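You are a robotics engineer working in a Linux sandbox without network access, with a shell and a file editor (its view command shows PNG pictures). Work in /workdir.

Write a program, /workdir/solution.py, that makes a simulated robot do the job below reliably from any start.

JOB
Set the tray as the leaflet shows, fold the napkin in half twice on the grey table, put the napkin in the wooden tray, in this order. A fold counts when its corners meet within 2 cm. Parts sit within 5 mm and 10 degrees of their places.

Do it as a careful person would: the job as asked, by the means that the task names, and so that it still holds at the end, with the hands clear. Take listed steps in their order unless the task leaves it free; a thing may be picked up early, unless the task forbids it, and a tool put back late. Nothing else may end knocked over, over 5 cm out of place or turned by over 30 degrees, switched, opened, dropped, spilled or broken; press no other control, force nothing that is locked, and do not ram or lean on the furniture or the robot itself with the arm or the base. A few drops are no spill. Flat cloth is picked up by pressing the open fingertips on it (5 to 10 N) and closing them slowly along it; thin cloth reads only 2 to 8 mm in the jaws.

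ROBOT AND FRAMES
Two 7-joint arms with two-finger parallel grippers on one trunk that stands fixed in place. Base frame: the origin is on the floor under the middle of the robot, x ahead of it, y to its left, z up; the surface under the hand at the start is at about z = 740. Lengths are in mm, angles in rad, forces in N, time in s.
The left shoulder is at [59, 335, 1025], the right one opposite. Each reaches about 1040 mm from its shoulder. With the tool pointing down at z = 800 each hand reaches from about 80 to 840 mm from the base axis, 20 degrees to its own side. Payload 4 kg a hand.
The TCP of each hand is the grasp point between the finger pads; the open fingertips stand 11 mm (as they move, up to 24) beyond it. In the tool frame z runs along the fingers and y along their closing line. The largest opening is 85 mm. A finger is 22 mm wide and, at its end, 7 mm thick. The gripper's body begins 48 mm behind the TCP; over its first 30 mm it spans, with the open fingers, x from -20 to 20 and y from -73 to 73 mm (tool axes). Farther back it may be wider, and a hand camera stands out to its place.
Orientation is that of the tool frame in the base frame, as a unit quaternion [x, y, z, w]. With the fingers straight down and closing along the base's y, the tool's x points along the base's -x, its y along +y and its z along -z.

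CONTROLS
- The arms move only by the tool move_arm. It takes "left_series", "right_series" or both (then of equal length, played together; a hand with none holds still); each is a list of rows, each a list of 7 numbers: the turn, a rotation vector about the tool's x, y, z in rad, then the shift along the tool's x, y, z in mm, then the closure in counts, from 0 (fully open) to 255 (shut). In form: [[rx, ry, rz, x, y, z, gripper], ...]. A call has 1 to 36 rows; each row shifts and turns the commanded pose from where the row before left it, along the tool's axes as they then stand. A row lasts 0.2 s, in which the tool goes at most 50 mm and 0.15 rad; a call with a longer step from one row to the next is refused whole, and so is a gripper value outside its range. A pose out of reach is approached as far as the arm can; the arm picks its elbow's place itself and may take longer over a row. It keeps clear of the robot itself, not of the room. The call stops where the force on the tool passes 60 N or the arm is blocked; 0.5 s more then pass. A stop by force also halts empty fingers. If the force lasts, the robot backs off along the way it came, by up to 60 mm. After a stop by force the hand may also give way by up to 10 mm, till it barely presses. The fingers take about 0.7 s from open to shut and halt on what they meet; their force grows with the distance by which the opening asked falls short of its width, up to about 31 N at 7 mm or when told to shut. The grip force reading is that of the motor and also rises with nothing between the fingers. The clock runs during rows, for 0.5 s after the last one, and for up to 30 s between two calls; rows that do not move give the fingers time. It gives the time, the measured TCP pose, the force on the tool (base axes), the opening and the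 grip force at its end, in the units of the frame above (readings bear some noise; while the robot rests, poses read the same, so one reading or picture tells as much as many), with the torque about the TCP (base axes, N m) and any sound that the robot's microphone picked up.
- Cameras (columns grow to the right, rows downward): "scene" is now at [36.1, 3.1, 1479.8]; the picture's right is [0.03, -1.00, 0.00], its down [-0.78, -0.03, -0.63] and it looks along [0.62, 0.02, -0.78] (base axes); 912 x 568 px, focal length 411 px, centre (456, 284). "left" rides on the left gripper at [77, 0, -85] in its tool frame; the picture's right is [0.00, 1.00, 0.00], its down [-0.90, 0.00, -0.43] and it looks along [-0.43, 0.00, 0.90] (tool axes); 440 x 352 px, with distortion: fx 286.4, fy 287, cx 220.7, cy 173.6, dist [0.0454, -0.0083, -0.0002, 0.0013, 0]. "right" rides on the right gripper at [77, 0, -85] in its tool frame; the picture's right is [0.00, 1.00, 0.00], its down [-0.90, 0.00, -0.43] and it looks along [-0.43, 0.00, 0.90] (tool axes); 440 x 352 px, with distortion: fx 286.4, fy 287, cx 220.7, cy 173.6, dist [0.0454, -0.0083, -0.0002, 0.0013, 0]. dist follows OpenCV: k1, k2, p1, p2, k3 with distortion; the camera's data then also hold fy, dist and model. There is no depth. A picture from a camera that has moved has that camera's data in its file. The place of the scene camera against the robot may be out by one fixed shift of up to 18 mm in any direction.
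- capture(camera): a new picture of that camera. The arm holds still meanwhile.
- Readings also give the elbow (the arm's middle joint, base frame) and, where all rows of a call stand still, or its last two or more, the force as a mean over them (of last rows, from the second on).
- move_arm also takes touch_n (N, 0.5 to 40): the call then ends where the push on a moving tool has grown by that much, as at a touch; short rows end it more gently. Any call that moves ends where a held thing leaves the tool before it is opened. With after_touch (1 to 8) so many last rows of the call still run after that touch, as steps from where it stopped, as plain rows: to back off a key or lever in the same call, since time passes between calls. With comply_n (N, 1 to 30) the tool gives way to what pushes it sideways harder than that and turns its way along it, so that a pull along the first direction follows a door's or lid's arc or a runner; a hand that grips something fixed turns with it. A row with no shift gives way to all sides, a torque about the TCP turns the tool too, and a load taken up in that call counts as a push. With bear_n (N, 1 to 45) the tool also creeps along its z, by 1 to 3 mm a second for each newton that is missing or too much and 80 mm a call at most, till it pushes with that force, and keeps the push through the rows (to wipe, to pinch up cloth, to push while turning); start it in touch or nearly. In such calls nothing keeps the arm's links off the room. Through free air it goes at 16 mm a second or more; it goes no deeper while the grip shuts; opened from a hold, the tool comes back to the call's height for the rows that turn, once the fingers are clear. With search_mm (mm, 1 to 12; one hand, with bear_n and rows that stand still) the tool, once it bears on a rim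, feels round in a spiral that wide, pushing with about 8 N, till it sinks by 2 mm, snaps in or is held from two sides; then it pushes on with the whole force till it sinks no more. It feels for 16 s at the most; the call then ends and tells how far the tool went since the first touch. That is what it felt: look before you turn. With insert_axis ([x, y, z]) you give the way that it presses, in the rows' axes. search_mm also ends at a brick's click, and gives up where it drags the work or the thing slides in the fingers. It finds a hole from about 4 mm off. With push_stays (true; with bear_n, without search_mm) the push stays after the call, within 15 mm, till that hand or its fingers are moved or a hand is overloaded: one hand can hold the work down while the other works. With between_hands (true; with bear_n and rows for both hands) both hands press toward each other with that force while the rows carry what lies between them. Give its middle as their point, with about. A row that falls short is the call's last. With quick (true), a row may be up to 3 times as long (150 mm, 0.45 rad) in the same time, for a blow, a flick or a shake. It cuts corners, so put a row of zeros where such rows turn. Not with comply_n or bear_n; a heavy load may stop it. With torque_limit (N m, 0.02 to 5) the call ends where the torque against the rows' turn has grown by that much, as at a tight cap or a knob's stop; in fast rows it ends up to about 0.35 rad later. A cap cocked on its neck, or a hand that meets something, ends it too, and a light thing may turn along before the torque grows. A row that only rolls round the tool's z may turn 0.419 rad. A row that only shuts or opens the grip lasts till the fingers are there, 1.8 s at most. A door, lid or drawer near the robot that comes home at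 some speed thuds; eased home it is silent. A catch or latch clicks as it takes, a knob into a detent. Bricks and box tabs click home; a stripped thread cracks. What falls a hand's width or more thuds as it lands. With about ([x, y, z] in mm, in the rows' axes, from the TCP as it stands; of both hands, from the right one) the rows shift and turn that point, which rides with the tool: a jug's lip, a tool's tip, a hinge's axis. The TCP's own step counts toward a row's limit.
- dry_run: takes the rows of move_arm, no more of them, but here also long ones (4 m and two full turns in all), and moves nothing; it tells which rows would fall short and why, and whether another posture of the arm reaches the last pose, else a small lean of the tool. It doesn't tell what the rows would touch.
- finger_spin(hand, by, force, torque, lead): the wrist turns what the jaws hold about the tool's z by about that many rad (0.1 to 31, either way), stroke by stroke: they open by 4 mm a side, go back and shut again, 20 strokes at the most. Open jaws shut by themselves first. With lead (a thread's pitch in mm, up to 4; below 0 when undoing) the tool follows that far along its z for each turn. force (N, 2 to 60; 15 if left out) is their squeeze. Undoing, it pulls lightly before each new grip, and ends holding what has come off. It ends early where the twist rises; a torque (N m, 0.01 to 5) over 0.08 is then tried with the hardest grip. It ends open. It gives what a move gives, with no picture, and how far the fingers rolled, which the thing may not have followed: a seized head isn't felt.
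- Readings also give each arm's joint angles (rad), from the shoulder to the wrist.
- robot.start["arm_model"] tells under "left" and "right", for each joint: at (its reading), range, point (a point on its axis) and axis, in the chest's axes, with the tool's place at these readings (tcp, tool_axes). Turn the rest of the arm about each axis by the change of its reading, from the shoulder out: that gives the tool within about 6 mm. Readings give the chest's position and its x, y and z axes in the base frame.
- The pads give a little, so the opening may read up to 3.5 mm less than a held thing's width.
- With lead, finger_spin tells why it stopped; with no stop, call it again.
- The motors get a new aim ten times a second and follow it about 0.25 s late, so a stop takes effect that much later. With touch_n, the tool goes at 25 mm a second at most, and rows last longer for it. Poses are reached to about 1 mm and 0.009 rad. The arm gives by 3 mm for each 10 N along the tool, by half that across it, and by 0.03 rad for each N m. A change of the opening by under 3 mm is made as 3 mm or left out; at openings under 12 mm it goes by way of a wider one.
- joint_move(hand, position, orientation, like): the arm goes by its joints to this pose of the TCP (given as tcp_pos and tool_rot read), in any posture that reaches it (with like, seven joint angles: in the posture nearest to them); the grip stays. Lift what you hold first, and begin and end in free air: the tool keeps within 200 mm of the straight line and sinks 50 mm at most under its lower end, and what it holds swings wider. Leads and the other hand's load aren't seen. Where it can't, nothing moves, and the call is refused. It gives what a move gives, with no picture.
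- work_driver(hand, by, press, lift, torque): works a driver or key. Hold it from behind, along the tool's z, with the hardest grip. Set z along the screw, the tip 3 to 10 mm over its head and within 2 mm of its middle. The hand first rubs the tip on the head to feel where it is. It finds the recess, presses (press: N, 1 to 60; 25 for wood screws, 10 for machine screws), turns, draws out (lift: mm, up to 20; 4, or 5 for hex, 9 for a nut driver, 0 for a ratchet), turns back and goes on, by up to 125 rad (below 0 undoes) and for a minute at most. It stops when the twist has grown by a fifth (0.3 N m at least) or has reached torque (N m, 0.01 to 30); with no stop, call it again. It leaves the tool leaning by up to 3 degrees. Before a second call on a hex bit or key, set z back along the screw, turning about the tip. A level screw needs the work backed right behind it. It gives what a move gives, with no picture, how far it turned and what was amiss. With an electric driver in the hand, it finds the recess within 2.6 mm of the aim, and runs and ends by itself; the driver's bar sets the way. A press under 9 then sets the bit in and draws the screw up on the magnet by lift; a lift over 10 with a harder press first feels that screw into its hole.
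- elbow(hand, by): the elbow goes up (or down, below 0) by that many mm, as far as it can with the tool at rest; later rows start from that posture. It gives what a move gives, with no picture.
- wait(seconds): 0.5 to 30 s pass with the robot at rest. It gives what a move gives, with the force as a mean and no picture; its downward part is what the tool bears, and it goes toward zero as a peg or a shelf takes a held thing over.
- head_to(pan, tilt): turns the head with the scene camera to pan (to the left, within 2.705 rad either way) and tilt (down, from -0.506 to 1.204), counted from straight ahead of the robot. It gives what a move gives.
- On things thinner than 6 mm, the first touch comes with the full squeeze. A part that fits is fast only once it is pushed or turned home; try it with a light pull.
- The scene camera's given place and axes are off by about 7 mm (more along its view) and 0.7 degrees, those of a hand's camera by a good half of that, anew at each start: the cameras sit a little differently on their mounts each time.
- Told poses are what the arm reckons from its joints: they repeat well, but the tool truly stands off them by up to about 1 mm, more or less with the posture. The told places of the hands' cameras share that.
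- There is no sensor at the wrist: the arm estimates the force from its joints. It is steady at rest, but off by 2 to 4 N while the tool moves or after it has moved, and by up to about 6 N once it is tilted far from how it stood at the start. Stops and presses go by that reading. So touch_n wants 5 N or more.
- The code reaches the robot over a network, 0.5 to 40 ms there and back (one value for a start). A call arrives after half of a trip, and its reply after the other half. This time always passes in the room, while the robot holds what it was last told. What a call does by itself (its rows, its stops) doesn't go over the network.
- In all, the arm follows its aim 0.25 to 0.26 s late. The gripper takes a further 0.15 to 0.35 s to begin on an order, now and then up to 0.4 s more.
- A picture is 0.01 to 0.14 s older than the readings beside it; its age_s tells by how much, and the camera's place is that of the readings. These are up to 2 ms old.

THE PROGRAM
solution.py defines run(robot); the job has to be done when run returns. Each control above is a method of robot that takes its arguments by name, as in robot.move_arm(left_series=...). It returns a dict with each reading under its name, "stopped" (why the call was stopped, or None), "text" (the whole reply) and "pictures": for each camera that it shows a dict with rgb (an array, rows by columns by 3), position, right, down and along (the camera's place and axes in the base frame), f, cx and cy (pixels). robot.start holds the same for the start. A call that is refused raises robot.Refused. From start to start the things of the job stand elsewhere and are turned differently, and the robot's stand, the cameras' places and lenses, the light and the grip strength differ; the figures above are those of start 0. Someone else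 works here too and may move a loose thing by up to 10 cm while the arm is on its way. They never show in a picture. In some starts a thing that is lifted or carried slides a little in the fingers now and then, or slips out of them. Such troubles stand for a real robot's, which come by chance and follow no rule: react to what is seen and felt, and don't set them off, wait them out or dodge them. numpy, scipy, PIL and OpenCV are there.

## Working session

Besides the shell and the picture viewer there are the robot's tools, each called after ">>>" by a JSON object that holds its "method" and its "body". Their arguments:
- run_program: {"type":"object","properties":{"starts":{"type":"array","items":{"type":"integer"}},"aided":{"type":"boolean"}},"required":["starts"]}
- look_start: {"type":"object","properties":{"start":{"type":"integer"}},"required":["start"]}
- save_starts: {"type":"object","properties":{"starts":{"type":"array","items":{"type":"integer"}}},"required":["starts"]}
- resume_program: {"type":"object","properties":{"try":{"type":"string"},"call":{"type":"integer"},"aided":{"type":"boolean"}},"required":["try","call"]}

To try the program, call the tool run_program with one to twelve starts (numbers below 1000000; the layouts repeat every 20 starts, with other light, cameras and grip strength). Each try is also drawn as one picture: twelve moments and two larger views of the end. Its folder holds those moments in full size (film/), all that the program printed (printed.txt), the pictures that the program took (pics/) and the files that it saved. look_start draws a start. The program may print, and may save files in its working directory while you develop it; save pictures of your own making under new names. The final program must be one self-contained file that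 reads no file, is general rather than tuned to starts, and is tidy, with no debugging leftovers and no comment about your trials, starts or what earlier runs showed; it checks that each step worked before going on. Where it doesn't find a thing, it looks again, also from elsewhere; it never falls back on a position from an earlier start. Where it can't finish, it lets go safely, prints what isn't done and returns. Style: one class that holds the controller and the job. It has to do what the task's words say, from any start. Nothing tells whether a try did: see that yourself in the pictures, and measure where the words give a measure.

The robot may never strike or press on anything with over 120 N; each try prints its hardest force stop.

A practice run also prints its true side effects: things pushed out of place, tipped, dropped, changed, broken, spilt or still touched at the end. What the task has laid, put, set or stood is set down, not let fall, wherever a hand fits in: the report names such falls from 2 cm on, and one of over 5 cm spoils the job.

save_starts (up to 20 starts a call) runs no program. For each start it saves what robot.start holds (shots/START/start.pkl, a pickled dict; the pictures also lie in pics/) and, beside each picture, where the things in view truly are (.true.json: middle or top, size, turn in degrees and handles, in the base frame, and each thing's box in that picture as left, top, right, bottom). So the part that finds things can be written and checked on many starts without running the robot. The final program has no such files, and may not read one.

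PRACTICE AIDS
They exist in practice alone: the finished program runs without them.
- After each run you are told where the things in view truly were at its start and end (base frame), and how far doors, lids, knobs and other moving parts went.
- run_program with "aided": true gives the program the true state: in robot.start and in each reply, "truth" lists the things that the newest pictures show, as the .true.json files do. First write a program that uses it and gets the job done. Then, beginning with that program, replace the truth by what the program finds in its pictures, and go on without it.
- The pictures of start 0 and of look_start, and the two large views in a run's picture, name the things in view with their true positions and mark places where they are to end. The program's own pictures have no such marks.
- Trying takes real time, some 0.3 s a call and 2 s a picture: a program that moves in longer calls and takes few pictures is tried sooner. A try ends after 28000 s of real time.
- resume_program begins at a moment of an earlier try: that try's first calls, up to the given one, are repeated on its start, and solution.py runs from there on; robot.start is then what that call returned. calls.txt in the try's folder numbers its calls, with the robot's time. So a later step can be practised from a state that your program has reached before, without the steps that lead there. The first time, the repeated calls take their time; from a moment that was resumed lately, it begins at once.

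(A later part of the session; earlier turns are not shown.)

```bash
cd /workdir; cat src/e_napkin.py; cat src/z_tail.py
```

```text
    # ------------------------------------------------------------------ seeing the napkin

    @staticmethod
    def cloth_in(view):
        """Where the view shows the napkin, with its light stripes filled in."""
        kernel = np.ones((int(8 * view.scale) * 2 + 1,) * 2)
        return cv2.morphologyEx(np.uint8(view.hues["cloth"] & view.seen), cv2.MORPH_CLOSE, kernel)

    def outline(self, pic, around, reach, height=0.0):
        """The napkin as this picture shows it within reach of a place, or None.

        Its corners run near right, near left, far left, far right. Lengths are those of its
        right and left side, widths those of its near and far side.
        """
        view = self.overhead(pic, around - reach, around + reach)
        rims = cv2.findContours(self.cloth_in(view), cv2.RETR_EXTERNAL, cv2.CHAIN_APPROX_NONE)[0]
        rims = [rim for rim in rims if cv2.contourArea(rim) > (70 * view.scale) ** 2]
        if not rims:
            return None
        i, j = max(rims, key=cv2.contourArea)[:, 0, ::-1].T
        foot = np.array([view.foot.real, view.foot.imag])
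        points = foot + (view.low + np.c_[i, j] / view.scale - foot) * (1 - height / view.height)
        yaw = wrap(4 * np.radians(cv2.minAreaRect(np.float32(points))[2])) / 4
        axes = np.array([toward(yaw), left_of(toward(yaw))])
        corners = []
        for signs in ((-1, -1), (-1, 1), (1, 1), (1, -1)):
            out = points @ axes[:, :2].T * signs
            corners.append(out[out.sum(1) > out.sum(1).max() - 20].max(0) * signs @ axes + TABLE * Z)
        corners = np.array(corners)
        return Record(corners=corners, middle=corners.mean(0), view=view,
                      yaw=heading(corners[2:].sum(0) - corners[:2].sum(0)),
                      lengths=apart(corners[[0, 1]], corners[[3, 2]]), widths=apart(corners[[0, 3]], corners[[1, 2]]),
                      whole=cv2.erode(np.uint8(view.seen), np.ones((5, 5)), borderValue=0)[i, j].all())

    def spot_napkin(self):
        """The napkin's rough place, by the head's camera."""
        for pan in (0.3, 0.0, 0.6, -0.4):
            self.now = self.robot.head_to(pan=pan, tilt=0.95)
            napkin = self.outline(self.picture("scene"), np.array([self.front + 300, 100, TABLE]), 560)
            if napkin:
                return napkin.middle
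        raise RuntimeError("the napkin was not found")

    def see_napkin(self, around, distance, height=0.0):
        """Measures the napkin with the right camera, which looks again till it sees all of it."""
        for more in (0, 50, 50, 50, 0):
            target = around - 0.24 * distance * Y
            pic = self.look("right", target, distance, np.pi / 2 - heading(target - SHOULDER["right"]), 0.6)
            napkin = self.outline(pic, around, 320, height)
            if napkin and napkin.whole:
                return napkin
            around = napkin.middle if napkin else self.spot_napkin()
            distance = max(distance + more, 1.6 * napkin.widths.max() if napkin else 470)
        raise RuntimeError("the napkin could not be seen whole")

    @staticmethod
    def folds(napkin):
        """How often the napkin is neatly folded in half, by its outline; None if it lies otherwise."""
        for count, (length, width) in enumerate(NAPKIN / np.array([(1, 1), (1, 2), (2, 2)])):
            if abs(np.r_[napkin.lengths - length, napkin.widths - width]).max() < 20:
                return count
        return None

    def lies_as_seen(self, napkin):
        """Whether the right camera still shows the napkin where it was measured."""
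        view = self.overhead(self.picture("right"), napkin.middle - 220, napkin.middle + 220)
        at = (napkin.middle[:2] + grid(*[np.arange(-200, 200, 4)] * 2)) @ [1, 1j]
        at = at[self.sample(view, view.seen, at) & self.sample(napkin.view, napkin.view.seen, at)]
        before, now = (self.sample(each, self.cloth_in(each), at) for each in (napkin.view, view))
        return (before != now).sum() < 0.17 * before.sum()

    def far_side(self, strip):
        """The far right corner of the strip under its raised half, and how much farther the left one lies."""
        pic, corner = self.picture("right"), strip.corners[3]
        pic.gap = None
        view = self.overhead(pic, corner - (25, 25, 0), corner + (45, 140, 0))
        points = view.low + np.argwhere(self.cloth_in(view)) / view.scale
        left, out = points[points[:, 1] > corner[1] + 115], points @ (1, -1)
        if not len(left) or out.max() < corner @ (1, -1, 0) - 25:
            return corner, 0.0
        right = points[out > out.max() - 20]
        return np.array([right[:, 0].max(), right[:, 1].min(), TABLE]), left[:, 0].max() - right[:, 0].max()

    # ------------------------------------------------------------------ handling cloth

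    def reach(self, hand, point, axes, opening=0.0, sway=None):
        """The pose with the fingertips at the point, leant along sway as far as the arm needs."""
        sway = unit(flat(SHOULDER[hand] - point if sway is None else sway))
        for lean in sorted(np.arange(-1.2, 1.2, 0.02), key=abs):
            leant = tilted(axes, lean * sway)
            position = point - fingertip(opening) * leant[:, 2]
            if NEAREST < self.stretch(hand, position, leant) < FARTHEST:
                return position, leant
        raise RuntimeError(f"the napkin is out of the {hand} arm's reach")

    @staticmethod
    def lower_tip_at(point, axes, opening):
        """The pose with the lower one of the two fingertips at the point."""
        downward = -np.sign(axes[2, 1]) * axes[:, 1]
        return point - fingertip(opening) * axes[:, 2] - downward * opening / 2, axes

    def tips(self, hand):
        """Where the shut fingertips are."""
        position, axes = self.pose(hand)
        return position + fingertip(0) * axes[:, 2]

    def has_cloth(self, *hands):
        return all(self.opening(hand) > 0.8 for hand in hands)

    def follow(self, stages, step):
        """Takes held cloth through stages, each a pose for one hand or both.

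        Cloth that goes slack reads as a lost load; the hands then just go on.
        """
        for stage in stages:
            for _ in range(4):
                stopped = self.move({hand: [pose] for hand, pose in stage.items()}, step=step)
                if not stopped or "left the tool" not in stopped:
                    break
            if stopped or max(np.linalg.norm(self.pose(hand)[0] - pose[0]) for hand, pose in stage.items()) > 20:
                raise RuntimeError(f"the arms could not go on with the napkin: {stopped or 'out of reach'}")

    def press(self, poses, opening):
        """Sets the open fingertips down from above these poses and bears on the cloth."""
        self.move({hand: [(position + 40 * Z, axes, opening), (position,), ()]
                   for hand, (position, axes) in poses.items()}, step=35)
        self.move({hand: [(None, None, None, 5)] for hand in poses}, bear_n=PRESS)

    def lift_off(self, *hands):
        self.move({hand: [(self.pose(hand)[0] + 100 * Z,), (None, None, OPEN)] for hand in hands})

    def drag(self, way, opening):
        """The left hand presses on the cloth and slides it along a way of points and yaws."""
        poses = [self.reach("left", point + 9 * Z, tool(yaw), opening, toward(yaw)) for point, yaw in way]
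        self.park("right")
        self.travel("left", poses[0][0] + 150 * Z, poses[0][1])
        self.press({"left": poses[0]}, opening)
        sunk = (self.pose("left")[0] - poses[0][0]) * Z
        self.go("left", *[(position + sunk, axes) for position, axes in poses[1:]], step=9, turn=0.05, bear_n=PRESS)
        self.lift_off("left")
        self.park("left")

    def pinch(self, poses):
        """Pinches up a tuck at each pose. After a miss it spreads the cloth out again."""
        openings = [*np.linspace(PINCH, 13, 9), 0]
        self.press(poses, PINCH)
        self.move({hand: [(None, None, opening) for opening in openings[1:]] + [(None, None, None, 2)]
                   for hand in poses}, bear_n=PRESS)
        if self.has_cloth(*poses):
            return True
        self.move({hand: [(None, None, opening) for opening in openings[-2::-1]] for hand in poses}, bear_n=PRESS)
        self.lift_off(*poses)
        return False

    def clamp(self, y):
        """The right hand takes the corners that stand over the table's edge at y, by their faces."""
        def pose(ahead, height, opening=64):
            return self.lower_tip_at(point + ahead * toward(CLAMP_HEADING) + height * Z, axes, opening) + (opening,)

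        point, axes = np.array([self.front - 16, y + CLAMP_DEPTH, TABLE]), pointing(CLAMP_HEADING, CLAMP_LEAN)
        self.travel("right", pose(-40, 140)[0], axes, most_twist=np.pi / 2)
        if not (self.go("right", pose(-42, -5), pose(-42, -38)) or self.go("right", pose(-6, -38), pose(0, -2), step=12)):
            self.go("right", *[pose(0, -2, opening) for opening in np.repeat((48, 32, 16), 2)], (None, None, 0))
            if self.has_cloth("right"):
                return True
        self.go("right", pose(0, -12, 30), pose(-42, -12, 30), pose(-42, 140, OPEN))
        return False

    def unclamp(self, *way):
        """Opens the right hand over its lower finger and draws that out by these shifts."""
        start, axes = self.tips("right"), self.pose("right")[1]
        self.go("right", self.lower_tip_at(start, axes, 14), (None, None, 14))
        self.go("right", *[self.lower_tip_at(start + shift, axes, 14) for shift in way], step=9)
        self.grip("right", OPEN)

    # ------------------------------------------------------------------ folding the napkin

    def place_for_folding(self, napkin):
        """Middle and yaw for the open napkin at which the hands reach its near and far side."""
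        near, y, yaw = napkin.corners[:2].mean(0), self.lane + 120, 0.1
        reach = SHOULDER["right"][0] - 15 + np.sqrt((FARTHEST - 17) ** 2 - (y - SHOULDER["right"][1]) ** 2)
        return np.array([max(self.front + 20, min(near[0], reach)), y, TABLE]) + NAPKIN / 2 * toward(yaw), yaw

    def shift_napkin(self, napkin, middle, yaw):
        """Drags the open napkin there, by the spot at which it also turns most nearly as it should."""
        plans = []
        for spot in np.r_[-125 + 1j * np.arange(-110, 70, 10), np.arange(-110, 30, 10) - 125j]:
            start = napkin.middle + abs(spot) * toward(np.angle(spot) + napkin.yaw)
            shift = middle + abs(spot) * toward(np.angle(spot) + yaw) - start
            turned = napkin.yaw
            for _ in range(10):
                lever = abs(spot) * left_of(toward(np.angle(spot) + turned))
                turned += lever @ shift / 10 / ((0.383 * NAPKIN) ** 2 + abs(spot) ** 2)
            cost = abs(turned - yaw) - 0.1 * unit(start - napkin.middle) @ unit(shift)
            plans.append((cost, [(start, napkin.yaw), (start + shift, turned)]))
        self.drag(min(plans, key=lambda plan: plan[0])[1], 50)

    def fold_first(self, napkin):
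        """Lifts the open napkin by its middle line, so that it hangs in half, and lays it down so."""
        def stage(middle, yaw, height):
            return {hand: self.reach(hand, middle + side * (half + 2) * toward(yaw) + height * Z, tool(yaw))
                    for hand, side in zip(HANDS, (1, -1))}

        middle, yaw = napkin.middle, napkin.yaw
        half, hang = napkin.lengths.mean() / 2 - 15, (NAPKIN - PINCH) / 2
        poses = {hand: self.reach(hand, middle + side * half * toward(yaw) + 10 * Z, tool(yaw), PINCH, toward(yaw))
                 for hand, side in zip(HANDS, (1, -1))}
        self.travel("left", poses["left"][0] + 150 * Z, poses["left"][1])
        self.travel("right", poses["right"][0] + 140 * Z - 110 * Y, poses["right"][1])
        if not self.lies_as_seen(napkin) or not self.pinch(poses):
            return
        self.follow([stage(middle, yaw, height) for height in (30, hang + 30)], 15)
        edge = np.array([max(self.front + 5, 290) + NAPKIN / 2, max(self.lane - 20, 100), TABLE])
        arc = ((-5, hang + 25), (10, hang), (60, hang - 35), (hang + 2, 30), (hang + 15, 12), (hang + 25, 8))
        self.follow([stage(edge + y * Y, 0, height) for y, height in arc], 13)
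        self.move({hand: [(None, None, 30)] for hand in HANDS})
        self.follow([stage(edge + (hang + 45) * Y, 0, height) for height in (50, 90)], 20)
        self.go("right", (self.pose("right")[0] + 80 * Z - 150 * Y, None, OPEN), step=35)
        self.grip("left", OPEN)

    def pull_over_edge(self, strip):
        """The left hand pulls the strip by its tuck till the near corners overhang. Gives the strip then."""
        self.go("left", (self.pose("left")[0] + 8 * Z,))
        for _ in range(3):
            strip = self.see_napkin(strip.middle, 310)
            near, far = strip.corners[[0, 3]]
            short = (far - (NAPKIN + 2) * unit(far - near))[0] - (self.front - OVERHANG)
            if short < 4:
                break
            tuck = flat(self.tips("left")) + short * (0.4 * Y - X) + (TABLE + 8) * Z
            self.follow([{"left": self.reach("left", tuck, self.pose("left")[1], sway=X)}], 9)
        return strip

    def fold_second(self, strip):
        """Turns the strip's near half over like a page: the left hand holds the crease, the right the corners."""
        def stage(point, turn, lead=0.0):
            right = pointing(CLAMP_HEADING, CLAMP_LEAN) @ Rotation.from_rotvec(0.86 * turn * Z).as_matrix()
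            tuck = point + (20 * np.cos(turn) + 15 * turn / np.pi + lead, span, -20 * np.sin(turn) - 5 * (turn > 3))
            return {"right": self.reach("right", point, right),
                    "left": self.reach("left", tuck, tilted(tool(np.pi / 2), 0.2 * turn / np.pi * X), sway=X)}

        along = unit(strip.corners[3] - strip.corners[0])
        point = strip.corners[0] + (PINCH / 2 + 1) * along + (NAPKIN / 2 - 16) * left_of(along)
        pose = self.reach("left", point + 9 * Z, tool(heading(left_of(along))), PINCH, left_of(along))
        self.travel("left", pose[0] + 150 * Z, pose[1])
        if not self.pinch({"left": pose}):
            return
        for _ in range(2):
            strip = self.pull_over_edge(strip)
            if self.clamp(strip.corners[0, 1] + 1):
                break
        else:
            raise RuntimeError("the napkin's corners could not be taken")
        start, depth = flat(self.tips("right")) + TABLE * Z, CLAMP_DEPTH + 7
        span, length = self.tips("left")[1] - start[1] + 3, strip.corners[3, 0] - start[0]
        rise = ((0.03, 40, 0.3, 0), (0.2, 100, 0.9, 0), (0.4, 125, 1.5, 0), (0.565, 115, 2.1, 12))
        self.follow([stage(start + share * length * X + height * Z, turn, lead) for share, height, turn, lead in rise], 15)
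        fall = ((-87, 75, 2.6), (-52, 35, 2.9))
        self.follow([stage(strip.corners[3] + (x, depth, height), turn, 12) for x, height, turn in fall], 12)
        corner, slant = self.far_side(strip)
        self.follow([stage(corner + (-24, depth, 17), np.pi, slant - 2)], 12)
        self.unclamp(4 * Z - 43 * toward(CLAMP_HEADING), 70 * Z - 55 * toward(CLAMP_HEADING))
        self.smooth_tuck()
        self.lift_off("left")

    def smooth_tuck(self):
        """The left hand lets its tuck go and strokes it flat, just above the cloth below."""
        def pose(x, height):
            return self.reach("left", tuck + x * X + (9 + height) * Z, tool(np.pi / 2), sway=X)

        tuck, position = flat(self.tips("left")) + TABLE * Z, self.pose("left")[0]
        self.go("left", (position + 6 * Z,), (None, None, 40), (position + 45 * Z,))
        self.go("left", (*pose(-25, 40), 0), (None, None, None, 2))
        self.go("left", pose(-25, 0), (None, None, None, 2), pose(65, 0), step=8)

    def fold_napkin(self):
        """Folds till the napkin lies in quarters, looking after each move."""
        tray = self.on_tray(*box(0, 0, 380, 230, 0, corner=0).T[:3])
        self.lane = max(self.holder.at[1] + 100, tray[:, 1].max() + 45)
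        self.park("left")
        napkin = self.see_napkin(self.spot_napkin(), 470)
        for _ in range(9):
            folds, around, distance = self.folds(napkin), napkin.middle, 470
            if folds == 2:
                self.napkin = napkin
                return
            if folds == 1:
                self.fold_second(napkin)
                around, distance = self.tips("left") * (X + Y) + np.array([-100, -60, TABLE]), 280
            elif folds == 0:
                around, yaw = self.place_for_folding(napkin)
                if apart(around, napkin.middle) > 30 or abs(yaw - napkin.yaw) > 0.2:
                    self.shift_napkin(napkin, around, yaw)
                else:
                    self.fold_first(napkin)
                    around, distance = self.tips("left") * Y + np.array([max(self.front, 285) + 155, -100, TABLE]), 310
            else:
                break
            self.park("left")
            napkin = self.see_napkin(around, distance)
        raise RuntimeError("the napkin does not lie neatly folded")

    # ------------------------------------------------------------------ stowing the napkin

    def slide_to_edge(self, square, turn):
        """Slides the folded napkin, turning it, till its near side overhangs. Gives it as it then lies."""
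        goal = np.array([self.front - OVERHANG - 6 + NAPKIN / 4, max(self.lane + 100, 220), TABLE])
        for _ in range(3):
            start = square.corners[3] + (NAPKIN / 4 + 3) * np.sqrt(2) * toward(square.yaw + 3 * np.pi / 4)
            if not turn and abs(start - goal)[0] < 7 and abs(square.yaw) < 0.15:
                break
            yaws = np.linspace(0, turn - square.yaw, 6) - turn / 2
            self.drag([(point + 12 * left_of(toward(yaw)), yaw)
                       for point, yaw in zip(np.linspace(start, goal, 6), yaws)], 80)
            square, turn = self.see_napkin(goal, 280), 0
        return square

    def lay_in_tray(self):
        """Lifts the clamped napkin so that it hangs flat from its corners, and lays it down across the compartment."""
        def stage(point, direction, dip, skew=0.0):
            axes = tilted(pointing(direction, np.pi / 2), dip * toward(direction + skew))
            return {"right": self.reach("right", point, axes)}

        hang, start = 185, flat(self.tips("right")) + TABLE * Z
        aloft = start + 70 * unit(X + Y) + (hang + 110) * Z
        self.follow([stage(start + x * unit(X + Y) + height * Z, CLAMP_HEADING, np.pi / 2 - CLAMP_LEAN)
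                     for x, height in ((15, 35), (60, 130))] + [stage(aloft, 1.15, 0.47)], 18)
        self.travel("right", *stage(aloft, 0.2, 1.5, -0.6)["right"])  # by the joints, as the wrist passes straight
        yaw = wrap(2 * self.tray.yaw + np.pi) / 2
        end = self.on_tray(*COMPARTMENT, TRAY_FLOOR) - 37 * toward(yaw) + 60 * left_of(toward(yaw))
        arc = ((hang + 17, hang + 100, 1.45, -0.6), (hang + 17, hang + 10, 1.45, -0.6), (hang + 5, hang, 1.45, -0.6),
               (hang - 40, hang - 35, 1.45, -0.6), (64, 67, 1.3, -0.6), (28, 32, 1.1, -0.3), (0, 12, 1.07, 0))
        stages = [stage(end + x * toward(yaw - 0.85) + height * Z, yaw - 0.3, dip, skew) for x, height, dip, skew in arc]
        self.follow(stages[:2], 22)
        self.follow(stages[2:], 13)
        self.unclamp(*[height * Z - x * toward(yaw - 0.2) for x, height in ((25, 6), (50, 35), (50, 90))])

    def stow_napkin(self):
        """Carries the folded napkin into the tray's compartment by its four loose corners."""
        square = self.napkin
        for turn in (-np.pi / 2, 0, 0):
            square = self.slide_to_edge(square, turn)
            if self.clamp(square.corners[0, 1] + 3):
                break
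            square = self.see_napkin(square.middle, 280)
        else:
            raise RuntimeError("the folded napkin could not be taken")
        self.lay_in_tray()
        square = self.see_napkin(self.on_tray(*COMPARTMENT, 0), 280, TRAY_FLOOR)
        if self.folds(square) != 2 or self.off_tray(square.corners).max() > 0:
            raise RuntimeError("the napkin does not lie neatly in the tray")

    # ------------------------------------------------------------------ the job

    def withdraw(self):
        """Sets down whatever the hands still hold and takes them away."""
        holding = [hand for hand in HANDS if self.asked[hand] == 0]
        if holding:
            self.move({hand: [(flat(self.pose(hand)[0]) + (TABLE + 30) * Z,)] for hand in holding}, touch_n=8)
            self.move({hand: [(None, None, min(self.opening(hand) + 18, OPEN))] for hand in holding})
            self.lift_off(*holding)
        for hand in reversed(HANDS):
            self.park(hand)

    def run(self):
        steps = {"finding the things": self.find_things, "setting the tray": self.set_tray,
                 "folding the napkin": self.fold_napkin, "putting the napkin in the tray": self.stow_napkin}
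        try:
            for name, step in list(steps.items()):
                step()
                del steps[name]
        except (RuntimeError, self.robot.Refused) as trouble:
            print(f"Not done: {', '.join(steps)} ({trouble}).")
        try:
            self.withdraw()
        except (RuntimeError, self.robot.Refused) as trouble:
            print(f"The hands could not be taken away ({trouble}).")


def run(robot):
    BreakfastJob(robot).run()
```

```bash
cd /workdir; cat src/a_head.py src/b_motion.py; cat src/dev.py; cat exp/n4.py; cat tools/mk2.sh
```

```text
"""Set the breakfast tray, fold the napkin in half twice and lay it in the tray.

Lengths are in mm, angles in rad, forces in N; places are in the robot's base frame.
"""
from operator import itemgetter
from types import SimpleNamespace as Record

import cv2
import numpy as np
from scipy.ndimage import map_coordinates
from scipy.optimize import least_squares
from scipy.spatial.transform import Rotation

X, Y, Z = np.eye(3)
TABLE = 740.0

# The robot.
HANDS = ("left", "right")
SHOULDER = {"left": np.array([59, 335, 1025.0]), "right": np.array([59, -335, 1025.0])}
UPPER_ARM, FOREARM, HAND = 420.8, 314.3, 309.0
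NEAREST, FARTHEST = 265.0, 712.0  # usable distances from shoulder to wrist
CAMERA_AT, CAMERA_AXIS = np.array([77, 0, -85.0]), np.array([-0.43, 0, 0.903])
OPEN = 85.0


def unit(v):
    return np.asarray(v, float) / np.linalg.norm(v)


def flat(v):
    return np.array([v[0], v[1], 0.0])


def left_of(v):
    return np.array([-v[1], v[0], 0.0])


def heading(v):
    return np.arctan2(v[1], v[0])


def toward(angle):
    return np.array([np.cos(angle), np.sin(angle), 0.0])


def wrap(angle):
    return (angle + np.pi) % (2 * np.pi) - np.pi


def apart(a, b):
    """Level distance between points."""
    return np.linalg.norm(np.asarray(a)[..., :2] - np.asarray(b)[..., :2], axis=-1)


def grid(*axes):
    return np.stack(np.meshgrid(*axes, indexing="ij"), -1).reshape(-1, len(axes)).astype(float)


def tool(yaw, lean=0.0, side=0.0):
    """Tool axes: fingers down, camera toward yaw, leaning away from the camera and sideways."""
    c, s = np.cos(yaw), np.sin(yaw)
    return np.array([[c, s, 0], [s, -c, 0], [0, 0, -1]]) @ Rotation.from_rotvec([side, lean, 0]).as_matrix()


def tool_angles(axes):
    """Yaw, lean and side of these tool axes."""
    up = axes.T @ -Z
    axis = np.cross(up, Z)
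    tilt = axis * np.arctan2(np.linalg.norm(axis), up[2]) / max(np.linalg.norm(axis), 1e-9)
    upright = axes @ Rotation.from_rotvec(-tilt).as_matrix()
    return np.array([heading(upright[:, 0]), tilt[1], tilt[0]])


def tilted(axes, lean):
    """The axes with the wrist leant along a level vector, by its length."""
    return Rotation.from_rotvec(np.cross(Z, flat(lean))).as_matrix() @ axes


def pointing(direction, lean):
    """Tool axes with the fingers leaning out toward a direction, one of them above the other."""
    return tilted(tool(direction + np.pi / 2), -lean * toward(direction))


def fingertip(opening):
    """How far the fingertips stand beyond the TCP."""
    return np.sqrt(56.8 ** 2 - (37 - (OPEN - opening) / 2) ** 2) - 32


def ring(x, y, rx, ry, height, count=20):
    """Points of an ellipse, each as x, y, height and the angle of its outward normal."""
    a = np.arange(count) * 2 * np.pi / count
    normal = np.arctan2(rx * np.sin(a), ry * np.cos(a))
    return np.c_[x + rx * np.cos(a), y + ry * np.sin(a), np.full(count, height), normal]


def circles(*sizes):
    return np.vstack([np.zeros((0, 4))] + [ring(0, 0, r, r, height) for r, height in sizes])


def box(x, y, length, width, height, step=7, corner=3):
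    """Points of a rectangle without its rounded corners, in the form that ring gives."""
    def spread(size):
        return np.linspace(corner - size / 2, size / 2 - corner, max(2, round(size / step)))
    points = []
    for s in (-1, 1):
        points += [(x + t, y + s * width / 2, height, s * np.pi / 2) for t in spread(length)]
        points += [(x + s * length / 2, y + t, height, (1 - s) * np.pi / 2) for t in spread(width)]
    return np.array(points)


# The tray, in its own frame: x toward the insert, y toward the row of pots.
POT_PLACES = {"mustard pot": (150, 78.5), "pepper pot": (100, 78.5), "salt pot": (50, 78.5)}
CUP_PLACES = ((62, 2.3), (62, -71.8))
SPOON_PLACES = ((118, -32.8), (158, -32.8))
COMPARTMENT, INSERT_EDGE = (-80, 0), 21
SIDINGS = grid([-145, -15], [-48, 48])  # places in the compartment for a part that is in the way
TRAY_FLOOR, RECESS_FLOOR, INSERT_TOP, TRAY_RIM = 8.0, 12.0, 16.0, 22.0
LID_SEAT, EGG_SEAT, HOLDER_SEAT = 27.0, 16.0, 4.0  # heights above the foot of what bears them
RECESSES = np.vstack([ring(*at, 18, 18, INSERT_TOP, 24) for at in POT_PLACES.values()]
                     + [ring(*at, 24.5, 24.5, INSERT_TOP, 24) for at in CUP_PLACES]
                     + [box(*at, 27, 114, INSERT_TOP, corner=9) for at in SPOON_PLACES])


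def shape_of(hue, rims, height, discs, body=None, seam=None, spots=None, width=0.0, pivot=13.0, offset=0.0):
    """How a kind of thing looks and how it is gripped; heights count from its foot."""
    return Record(
        hue=hue, height=height,
        rims=rims,  # edges that show when it is upright
        discs=discs,  # x and radius of the discs that stand for it as an obstacle
        body=body,  # radius and height along the profile of a round thing
        seam=seam,  # those of a line round it that tells its ends apart
        spots=spots,  # points of any other thing that have its hue
        width=width,  # between the fingers
        pivot=pivot,  # height of the grip, which a tilt is taken to be about
        offset=offset,  # of the grip along its x
        sinking=pivot - width / 2)  # how much lower the pivot is when the thing lies on its side


SHAPES = {
    "cup": shape_of("blue", circles((20.4, 35.5), (11, 15)), 36, [(0, 24)], width=48, pivot=28,
                    body=[(23, 35.5), (21, 0)]),
    "mustard": shape_of("red", circles((17.4, 33.5), (14.1, 33.5)), 34, [(0, 17.5)], width=35, pivot=25,
                        body=[(17, 34), (13, 0)]),
    "egg": shape_of("grey", circles(), 56, [(0, 21.5)], width=43, pivot=30,
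                    body=[(2.5, 55.5), (7.5, 53.7), (12.1, 50.3), (16.1, 45.4), (19.2, 39.3), (21.1, 32.5),
                          (21.7, 25.3), (20.9, 18.9), (18.9, 13), (15.7, 7.8), (11.6, 3.7), (6.8, 0.9)]),
    "shaker": shape_of("grey", circles((11.1, 56)), 57, [(0, 15)], width=30, pivot=36,
                       body=[(10.8, 57.3), (14.3, 53.5), (15.2, 47), (13.4, 0)], seam=[(15, 44.3)]),
    "lid": shape_of("red", np.vstack([ring(0, 0, 17.3, 17.3, 8, 32), ring(0, 0, 7, 7, 21, 8)]), 28, [(0, 17.5)],
                    width=14, pivot=21, spots=circles((12, 10))),
    "spoon": shape_of("yellow", np.vstack([ring(37, 0, 15.5, 11, 6), box(-20.5, 0, 64, 12, 14)]), 16,
                      [(-45, 8), (-30, 8), (-15, 8), (3, 8), (37, 14)], width=12, offset=-8,
                      spots=box(-20.5, 0, 54, 4, 16)),
    "holder": shape_of("grey", box(0, 0, 132, 60, 18, corner=10), 18, [(x, 33) for x in (-42, -14, 14, 42)],
                       spots=box(0, 0, 120, 50, 18, 30)),
    "tray": shape_of("wood", np.vstack([RECESSES[::3], box(0, 0, 380, 230, TRAY_RIM - 3, 20, 20)]), TRAY_RIM, [],
                     spots=box(0, 0, 320, 170, INSERT_TOP, 60, 20)),
}
PART_COUNTS = {"cup": 2, "mustard": 1, "lid": 1, "spoon": 2, "egg": 2, "shaker": 2}
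GOOD_MATCH = {"cup": 0.3, "mustard": 0.4, "lid": 0.42, "spoon": 0.4, "egg": 0.35, "shaker": 0.3}
GOOD_LYING_MATCH = 0.43
STILL_THERE = 0.25  # least match of a part that has been set
LEAST_TILT = 0.12  # an egg that leans less counts as upright

# The napkin.
NAPKIN = 303.0  # length of a side
PINCH, PRESS = 45.0, 8.0  # opening and force for pinching up a tuck
OVERHANG = 26.0  # how far corners stand over the table's edge to be clamped
CLAMP_DEPTH = 28.0  # how far the fingertips pass them
CLAMP_HEADING, CLAMP_LEAN = np.pi / 2 - 0.2, 0.9


class BreakfastJob:
    """The controller and the job. A step that cannot be finished raises RuntimeError."""

    def __init__(self, robot):
        self.robot = robot
        self.now = robot.start
        self.asked = dict.fromkeys(HANDS, OPEN)  # the opening last asked of each gripper
        self.mount = {camera: np.zeros(6) for camera in HANDS + ("scene",)}  # camera corrections
        self.grey = {}  # the table's colour in each camera
        self.front = None  # x of the table's front edge
        self.tray = None
        self.holder = None
        self.parts = []
        self.napkin = None
        self.lane = None  # y from which on the table is free for the napkin

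    # ------------------------------------------------------------------ motion

    def pose(self, hand):
        return (np.array(self.now[hand + "_tcp_pos"], float),
                Rotation.from_quat(self.now[hand + "_tool_rot"]).as_matrix())

    def opening(self, hand):
        return self.now[hand + "_gripper_width"]

    def waypoints(self, hand, way):
        """States (position, tool angles, opening) from the present one along the way.

        A waypoint is (position, axes, opening, least number of rows); what is None or left
        out stays. The yaw keeps within half a turn of the arm's direction, as the wrist does.
        """
        last = [*self.pose(hand), self.asked[hand]]
        states = []
        for point in [()] + list(way):
            for i, value in enumerate(point[:3]):
                if value is not None:
                    last[i] = value
            angles, arm = tool_angles(last[1]), heading(last[0] - SHOULDER[hand])
            angles[0] = arm + wrap(angles[0] - arm)
            states.append(np.r_[last[0], angles, last[2]])
        return states

    def move(self, ways, step=25.0, turn=0.12, **options):
        """Moves each hand along its way, in step with the other. Tells why it stopped, if so."""
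        states = {hand: self.waypoints(hand, way) for hand, way in ways.items()}
        rows = {hand: [] for hand in ways}
        for i, points in enumerate(zip(*ways.values())):
            changes = np.array([path[i + 1] - path[i] for path in states.values()])
            count = int(np.ceil(max(np.linalg.norm(changes[:, :3], axis=1).max() / step,
                                    np.linalg.norm(changes[:, 3:6], axis=1).max() / turn,
                                    *[point[3] if len(point) > 3 else 1 for point in points])))
            for hand, path in states.items():
                between = np.linspace(path[i], path[i + 1], count + 1)
                for a, b in zip(between, between[1:]):
                    axes = tool(*a[3:6])
                    spin = Rotation.from_matrix(axes.T @ tool(*b[3:6])).as_rotvec()
                    closure = np.clip(3 * (OPEN - b[6]), 0, 255)
                    rows[hand].append(np.r_[spin, axes.T @ (b[:3] - a[:3]), closure].tolist())
        for hand, path in states.items():
            self.asked[hand] = path[-1][6]
        for i in range(0, len(next(iter(rows.values()))), 36):
            series = {hand + "_series": its[i:i + 36] for hand, its in rows.items()}
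            self.now = self.robot.move_arm(**series, **options)
            if self.now["stopped"]:
                return self.now["stopped"]
        return None

    def go(self, hand, *way, **options):
        return self.move({hand: way}, **options)

    def grip(self, hand, opening):
        self.go(hand, (None, None, opening))

    @staticmethod
    def stretch(hand, position, axes):
        return np.linalg.norm(position - HAND * axes[:, 2] - SHOULDER[hand])

    @staticmethod
    def posture(hand, position, axes, most_twist=np.pi):
        """Joint angles near this pose with the elbow straight above the arm's line.

        The wrist bends the other way where the forearm would twist by more than most_twist.
        """
        wrist = position - HAND * axes[:, 2] - SHOULDER[hand]
        span = np.clip(np.linalg.norm(wrist), NEAREST - 20, UPPER_ARM + FOREARM - 2)
        arm, mirror = heading(wrist), 1 if hand == "right" else -1
        lift = (np.arctan2(np.hypot(*wrist[:2]), wrist[2])
                - np.arccos((UPPER_ARM ** 2 + span ** 2 - FOREARM ** 2) / (2 * UPPER_ARM * span)))
        bend = np.arccos((span ** 2 - UPPER_ARM ** 2 - FOREARM ** 2) / (2 * UPPER_ARM * FOREARM))
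        rest = Rotation.from_euler("ZY", [arm, lift + bend]).inv() * Rotation.from_matrix(axes)
        twist, pitch, roll = rest.as_euler("ZYZ")
        if abs(twist) > most_twist:
            twist, pitch, roll = wrap(twist + np.pi), -pitch, roll + np.pi
        return np.array([mirror * arm, lift, 0, bend, -mirror * twist, pitch, mirror * wrap(np.pi - roll)])

    def travel(self, hand, position, axes, most_twist=2.2):
        """Takes a hand to a pose through the free air above everything on the table."""
        safe = TABLE + 155
        here = self.pose(hand)[0]
        if here[2] < safe - 5:
            self.go(hand, (flat(here) + safe * Z,), step=35)
        above = flat(position) + max(position[2], safe) * Z
        try:
            self.now = self.robot.joint_move(hand=hand, position=above.tolist(),
                                             orientation=Rotation.from_matrix(axes).as_quat().tolist(),
                                             like=self.posture(hand, above, axes, most_twist).tolist())
            stopped = self.now["stopped"]
        except self.robot.Refused:
            stopped = self.go(hand, (above, axes), step=40)
        if not stopped and position[2] < safe:
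            stopped = self.go(hand, (position, axes), step=35)
        if stopped:
            raise RuntimeError(f"the {hand} arm was stopped on its way: {stopped}")

    def park(self, hand):
        """Stretches the arm out high at its own side, clear of the other and of the head's view."""
        self.travel(hand, np.array([740, SHOULDER[hand][1], 1140]), tool(0, 0.95))

    def viewpoint(self, hand, target, distance, yaw=0.0, lean=0.3):
        """A pose in reach with the camera aimed at the target; yaw counts from the arm's direction."""
        outward = unit(flat(target - SHOULDER[hand]))
        for extra in sorted(np.arange(-0.8, 0.9, 0.04), key=abs):
            axes = tilted(tool(heading(outward) + yaw, lean), -extra * outward)
            position = target - axes @ (CAMERA_AXIS * distance + CAMERA_AT)
            if NEAREST + 35 < self.stretch(hand, position, axes) < FARTHEST - 10:
                break
        return position, axes



# ======== dev harness ========
import os, time, pickle, traceback
START=int(os.getcwd().split('start')[-1].split('_')[0]) if 'start' in os.getcwd() else 0
def log(*a):
    with open('log.txt','a') as f: print(*a,file=f)
KN={'egg cup':'cup','boiled egg':'egg','egg spoon':'spoon','salt pot':'shaker','pepper pot':'shaker','mustard pot':'mustard','mustard lid':'lid','breakfast tray':'tray','pulp holder':'holder'}
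class Spy:
    def __init__(s,r): s.r=r; s.start=r.start; s.Refused=r.Refused; s.n=0; s.k=0; s.truth=r.start.get('truth') or []; s.job=None; s.inhand=None; s.known={}; s.ey=0; s.ns=0; s.quiet=0
    def things(s,kind): return [t for t in s.truth if KN.get(t['name'])==kind]
    def near(s,kind,at):
        T=s.things(kind); return min(T,key=lambda t:apart(t['centre'],at)) if T else None
    def __getattr__(s,name):
        def f(**kw):
            try: r=getattr(s.r,name)(**kw)
            except s.r.Refused as e: log('  refused',name,str(e)[:100]); raise
            s.n+=1; s.truth=r.get('truth') or s.truth
            if 'left_elbow' in r:
                s.ey=max(s.ey,r['left_elbow'][1])
                if r['left_elbow'][1]>365 and name!='capture': log('EY',s.n,name[:5],*[np.round(r[k]).astype(int).tolist() for k in('left_elbow','left_tcp_pos','right_tcp_pos')],np.round(r['left_joint angles'],1).tolist())
            if name=='capture':
                c=kw['camera']; tag='p%03d'%s.k; s.k+=1; pic=r['pictures'][c]
                pickle.dump(dict(pic=pic,camera=c,truth=r.get('truth'),mount=s.job.mount[c].copy(),grey=s.job.grey.get(c),gap=s.job.asked.get(c),call=s.n),open(tag+'.pkl','wb')); cv2.imwrite(tag+'.png',pic['rgb'][:,:,::-1])
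            if r.get('stopped') and not (s.quiet and 'left the tool' in r['stopped']): log('  [%d] stopped:'%s.n,r['stopped'][11:70],np.round(r['right_tcp_pos']),'w',r['right_gripper_width'],'F',r['right_force'])
            if name=='move_arm' and 'out of reach' in r['text']: s.short(r)
            if 'right_tcp_pos' in r and s.truth: s.watch(r)
            return r
        return f
    def short(s,r):
        s.ns+=1
        if s.ns<4: log('  [%d] SHORT'%s.n,[l[:5]+l[l.rfind('(row'):][:75] for l in r['text'].split('\n') if 'reach' in l])
    def watch(s,r):
        h=s.job.held; p=np.array(r['right_tcp_pos']); R=Rotation.from_quat(r['right_tool_rot']).as_matrix()
        if h is None: s.inhand=None
        else:
            t=s.near(h.kind,p)
            if t:
                v=np.r_[(np.array(t['centre'])-p)@R,t['tilt']]
                if s.inhand is not None and abs(v-s.inhand).max()>2.5: log('  [%d] SLIDE'%s.n,h.kind,s.inhand.round(),'->',v.round(),'at',t['centre'],'w',r['right_gripper_width'])
                s.inhand=v
        for name in KN:
            T=[np.array(t['centre']) for t in s.truth if t['name']==name]; old=s.known.get(name,[])
            if len(T)<len(old): continue
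            for c in T:
                if len(T)==len(old) and min(np.linalg.norm(c-o) for o in old)>2.5 and not (h is not None and KN[name]==h.kind): log('  [%d] MOVED'%s.n,name,[o.tolist() for o in old],'->',c,'tcp',p.round())
            s.known[name]=T
class Dev(BreakfastJob):
    held=None
    def err(s,f):
        if not hasattr(f,'at'): return 'none'
        t=s.robot.near(f.kind,f.at)
        if t is None: return '%s s%.2f'%(f.kind,f.score)
        e=(f.at+(SHAPES[f.kind].height/2-SHAPES[f.kind].pivot)*np.sin(f.tilt)*toward(f.yaw))[:2]-t['centre'][:2]; o='%s s%.2f e(%.1f,%.1f)'%(t['name'].replace('egg ','').replace(' pot',''),f.score,*e)
        if t['tilt']>4 or f.tilt: o+=' T%d/%d y%d z%.1f'%(np.degrees(f.tilt),t['tilt'],np.degrees(wrap(f.yaw)),f.at[2]+SHAPES[f.kind].pivot+(SHAPES[f.kind].height/2-SHAPES[f.kind].pivot)*np.cos(f.tilt)-t['centre'][2])
        if f.kind in('spoon','tray'): o+=' %.1fd'%np.degrees(wrap(f.yaw-np.radians(t['yaw']+90*(f.kind=='spoon'))))
        return o
    def spot_tray(s): super().spot_tray(); log('spot',s.err(s.tray),'front',s.front)
    def close_in_on_tray(s,*a): super().close_in_on_tray(*a); log('close',s.err(s.tray))
    def fit_tray(s,*a,**k):
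        n=super().fit_tray(*a,**k); log('  fit n',n,s.err(s.tray),*([s.mount['right'][:3].round(1),np.degrees(s.mount['right'][3:]).round(2)] if k else [])); return n
    def body_light(s,v,p):
        x=super().body_light(v,p); log('light',s.err(p),round(x,2)); return x
    def find_parts(s):
        try: super().find_parts()
        finally: log('parts',*[s.err(p)+';' for p in s.parts+[s.holder] if p],'front',s.front)
    def sight(s,*a):
        f=super().sight(*a); log('  sight p%d'%(s.robot.k-1),s.err(f)); return f
    def seek(s,p,g): log('  SEEK',p.kind); super().seek(p,g)
    def search_fallen(s,*a): f=super().search_fallen(*a); log('  fallen p%d'%(s.robot.k-1),s.err(f)); return f
    def best_match(s,v,kind,poses,steps):
        f=super().best_match(v,kind,poses,steps)
        if steps[4]: log('  egg p%d'%(s.robot.k-1),s.err(f))
        return f
    def take(s,part,axes):
        s.part=part; h=super().take(part,axes)
        if h is None: log('  MISS w',s.opening('right'))
        else: s.held=part
        return h
    def plan_grasp(s,*a):
        r=super().plan_grasp(*a); log('  plan',*([tool_angles(r[0])[:2].round(2),tool_angles(r[1])[:2].round(2)] if r else ['NONE'])); return r
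    def release(s,w):
        t=s.robot.near(s.part.kind,s.pose('right')[0]); log('  release',t and (t['foot_top_z'],t['tilt']),'w',s.opening('right'),'Fz',s.now['right_force'][2]); s.held=None; super().release(w)
    def set_part(s,part,name,place):
        log('[%d]'%s.robot.n,name); super().set_part(part,name,place); t=s.robot.near(part.kind,part.at); T=s.robot.things('tray')
        if t: log('SET',name,'off',(np.array(t['centre'][:2])-place()[0][:2]).round(1),'z',t['foot_top_z'],'tilt',t['tilt'])
    def missing(s,st):
        S=[]; o=s.search
        def se(*a): f=o(*a); S.append('%s %.2f'%(a[1],f.score)); return f
        s.search=se; r=super().missing(st); del s.search; log('CHECK p%d'%(s.robot.k-2),*S,[x[1] for x in r]); return r
    def nap(s):
        n=[t for t in s.robot.truth if t['name']=='napkin']
        return np.array(n[0]['own_corners'],float) if n else None
    def napinfo(s,n=None):
        K=s.nap()
        if K is None: return ''
        D=np.linalg.norm(K[:,None]-K,axis=2); P=np.sort(D[np.triu_indices(4,1)]); o=' M%d'%P[-1] if P[-1]<100 else ' m%d,%d'%(P[0],P[1]) if P[0]<100 else ''
        if P[-1]<100: o+=' AB%d,%d'%tuple(((K[0]+K[1]-K[2]-K[3])/2)[:2].round())
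        if n is not None and globals().get('CORNERS'):
            for c in n.corners:
                near=K[apart(K,c)<45]
                if len(near): o+=' (%d,%d)'%tuple((near.mean(0)-c)[:2].round())
        return o
    def see_napkin(s,*a):
        k=s.robot.k; n=super().see_napkin(*a); log('N p%d%s f%s'%(s.robot.k-1,'+'*(s.robot.k-k-1),s.folds(n)),(n.middle[:2]-[s.front,0]).round().astype(int),'%.2f'%n.yaw,np.r_[n.lengths,n.widths].round().astype(int),s.napinfo(n)); return n
    def pinch(s,p):
        r=super().pinch(p); log('N pinch',r,*[s.opening(h) for h in p]); return r
    def lies_as_seen(s,n):
        r=super().lies_as_seen(n)
        if not r: log('N NOT as seen')
        return r
    def clamp(s,y):
        r=super().clamp(y); s.robot.capture(camera='right'); K=s.nap(); o=''
        if K is not None: I=(K-s.tips('right'))@s.pose('right')[1]; o=I[np.linalg.norm(I,axis=1)<80][:,[0,2]].round().astype(int).ravel()
        log('N clamp',r,s.opening('right'),o); return r
    def smooth_tuck(s):
        super().smooth_tuck()
    def look_left(s,t): s.robot.capture(camera='scene'); K=s.nap(); log('N',t,K is not None and (K.mean(0)[:2].round(),s.napinfo()))
    def fold_napkin(s): s.robot.quiet=1; log('[%d] napkin'%s.robot.n,'front',s.front); super().fold_napkin()
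    def unclamp(s,*a): log('N unclamp',s.opening('right'),np.round(s.now['right_joint angles'][4:],1)); super().unclamp(*a)
def run(robot):
    t=time.time(); spy=Spy(robot); job=spy.job=Dev(spy)
    try: (globals().get('main') or Dev.run)(job)
    except Exception: log('CRASH',traceback.format_exc())
    spy.watch=lambda r:0; log('real',round(time.time()-t),'clock',job.now['clock'],'calls',spy.n)
    if globals().get('AWAY',True):
        try:
            robot.head_to(pan=-2.5,tilt=-0.3)
            for h in HANDS: job.park(h); job.go(h,(np.array([640,SHOULDER[h][1],1400]),tool(0,2.5)),step=45,turn=0.14)
        except Exception: pass
import glob
def quick(s):
    s.robot.quiet=1; T=lambda n:[t for t in s.robot.start['truth'] if t['name']==n]
    fs=sorted(glob.glob('/workdir/runs/05[08]_start%d/p0[01]*.pkl'%START)); ks=[pickle.load(open(f,'rb')) for f in fs]
    k=[k for k in ks if k['camera']=='right' and k['mount'].any()][-1]; s.mount['right']=k['mount']; s.grey['right']=k['grey']
    s.front=T('grey table')[0]['top'][0]-345; t=T('breakfast tray')[0]; h=T('pulp holder')[0]
    s.learn_grey([s.picture('scene')],(s.front+20,-350),(s.front+130,400))
    s.tray=Record(at=np.r_[t['centre'][:2],TABLE],yaw=np.radians(t['yaw'])); s.holder=Record(kind='holder',at=np.r_[h['centre'][:2],TABLE],yaw=np.radians(h['yaw']),tilt=0); lane=h['centre'][1]+100
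    s.park('left'); s.park('right'); slots=[s.on_tray(62,2-74*i,29) for i in (0,1)]
    for _ in range(5):
        s.robot.capture(camera='scene'); C=[t for t in s.robot.truth if t['name'] in('mustard lid','boiled egg') and t['centre'][1]>=lane-90 and s.off_tray(np.array(t['centre']))>0]
        if not C: break
        c=np.array(C[0]['centre']); egg=C[0]['name']=='boiled egg'
        E=[t['centre'] for t in s.robot.truth if t['name']=='boiled egg']
        z,q,w=(c[2]-10,max(slots,key=lambda q:apart(E,q).min()),43) if egg else (752,s.on_tray(135,0,33),12)
        R=tool(heading(c-SHOULDER['right']),0.3); p=np.r_[c[:2],z]-fingertip(w)*R[:,2]
        s.travel('right',p+Z*150,R); s.go('right',(p+Z*60,R,w+25),(p,),(None,None,w-8,4),(p+Z*100,),step=35)
        R=tool(0,0.3); p=q-fingertip(w)*R[:,2]; s.go('right',(p+Z*80,R),(p,),(None,None,w+25,4),(p+Z*100,),(None,None,OPEN),step=35); s.park('right')
    s.find_things=s.set_tray=lambda:0
def main(s):
    quick(s); s.run()
AWAY=True
#!/bin/bash
cd /workdir; cat src/[a-z]_*.py > src/final.txt; cat src/final.txt src/dev.py $1 > solution.py; python3 -m py_compile solution.py
```

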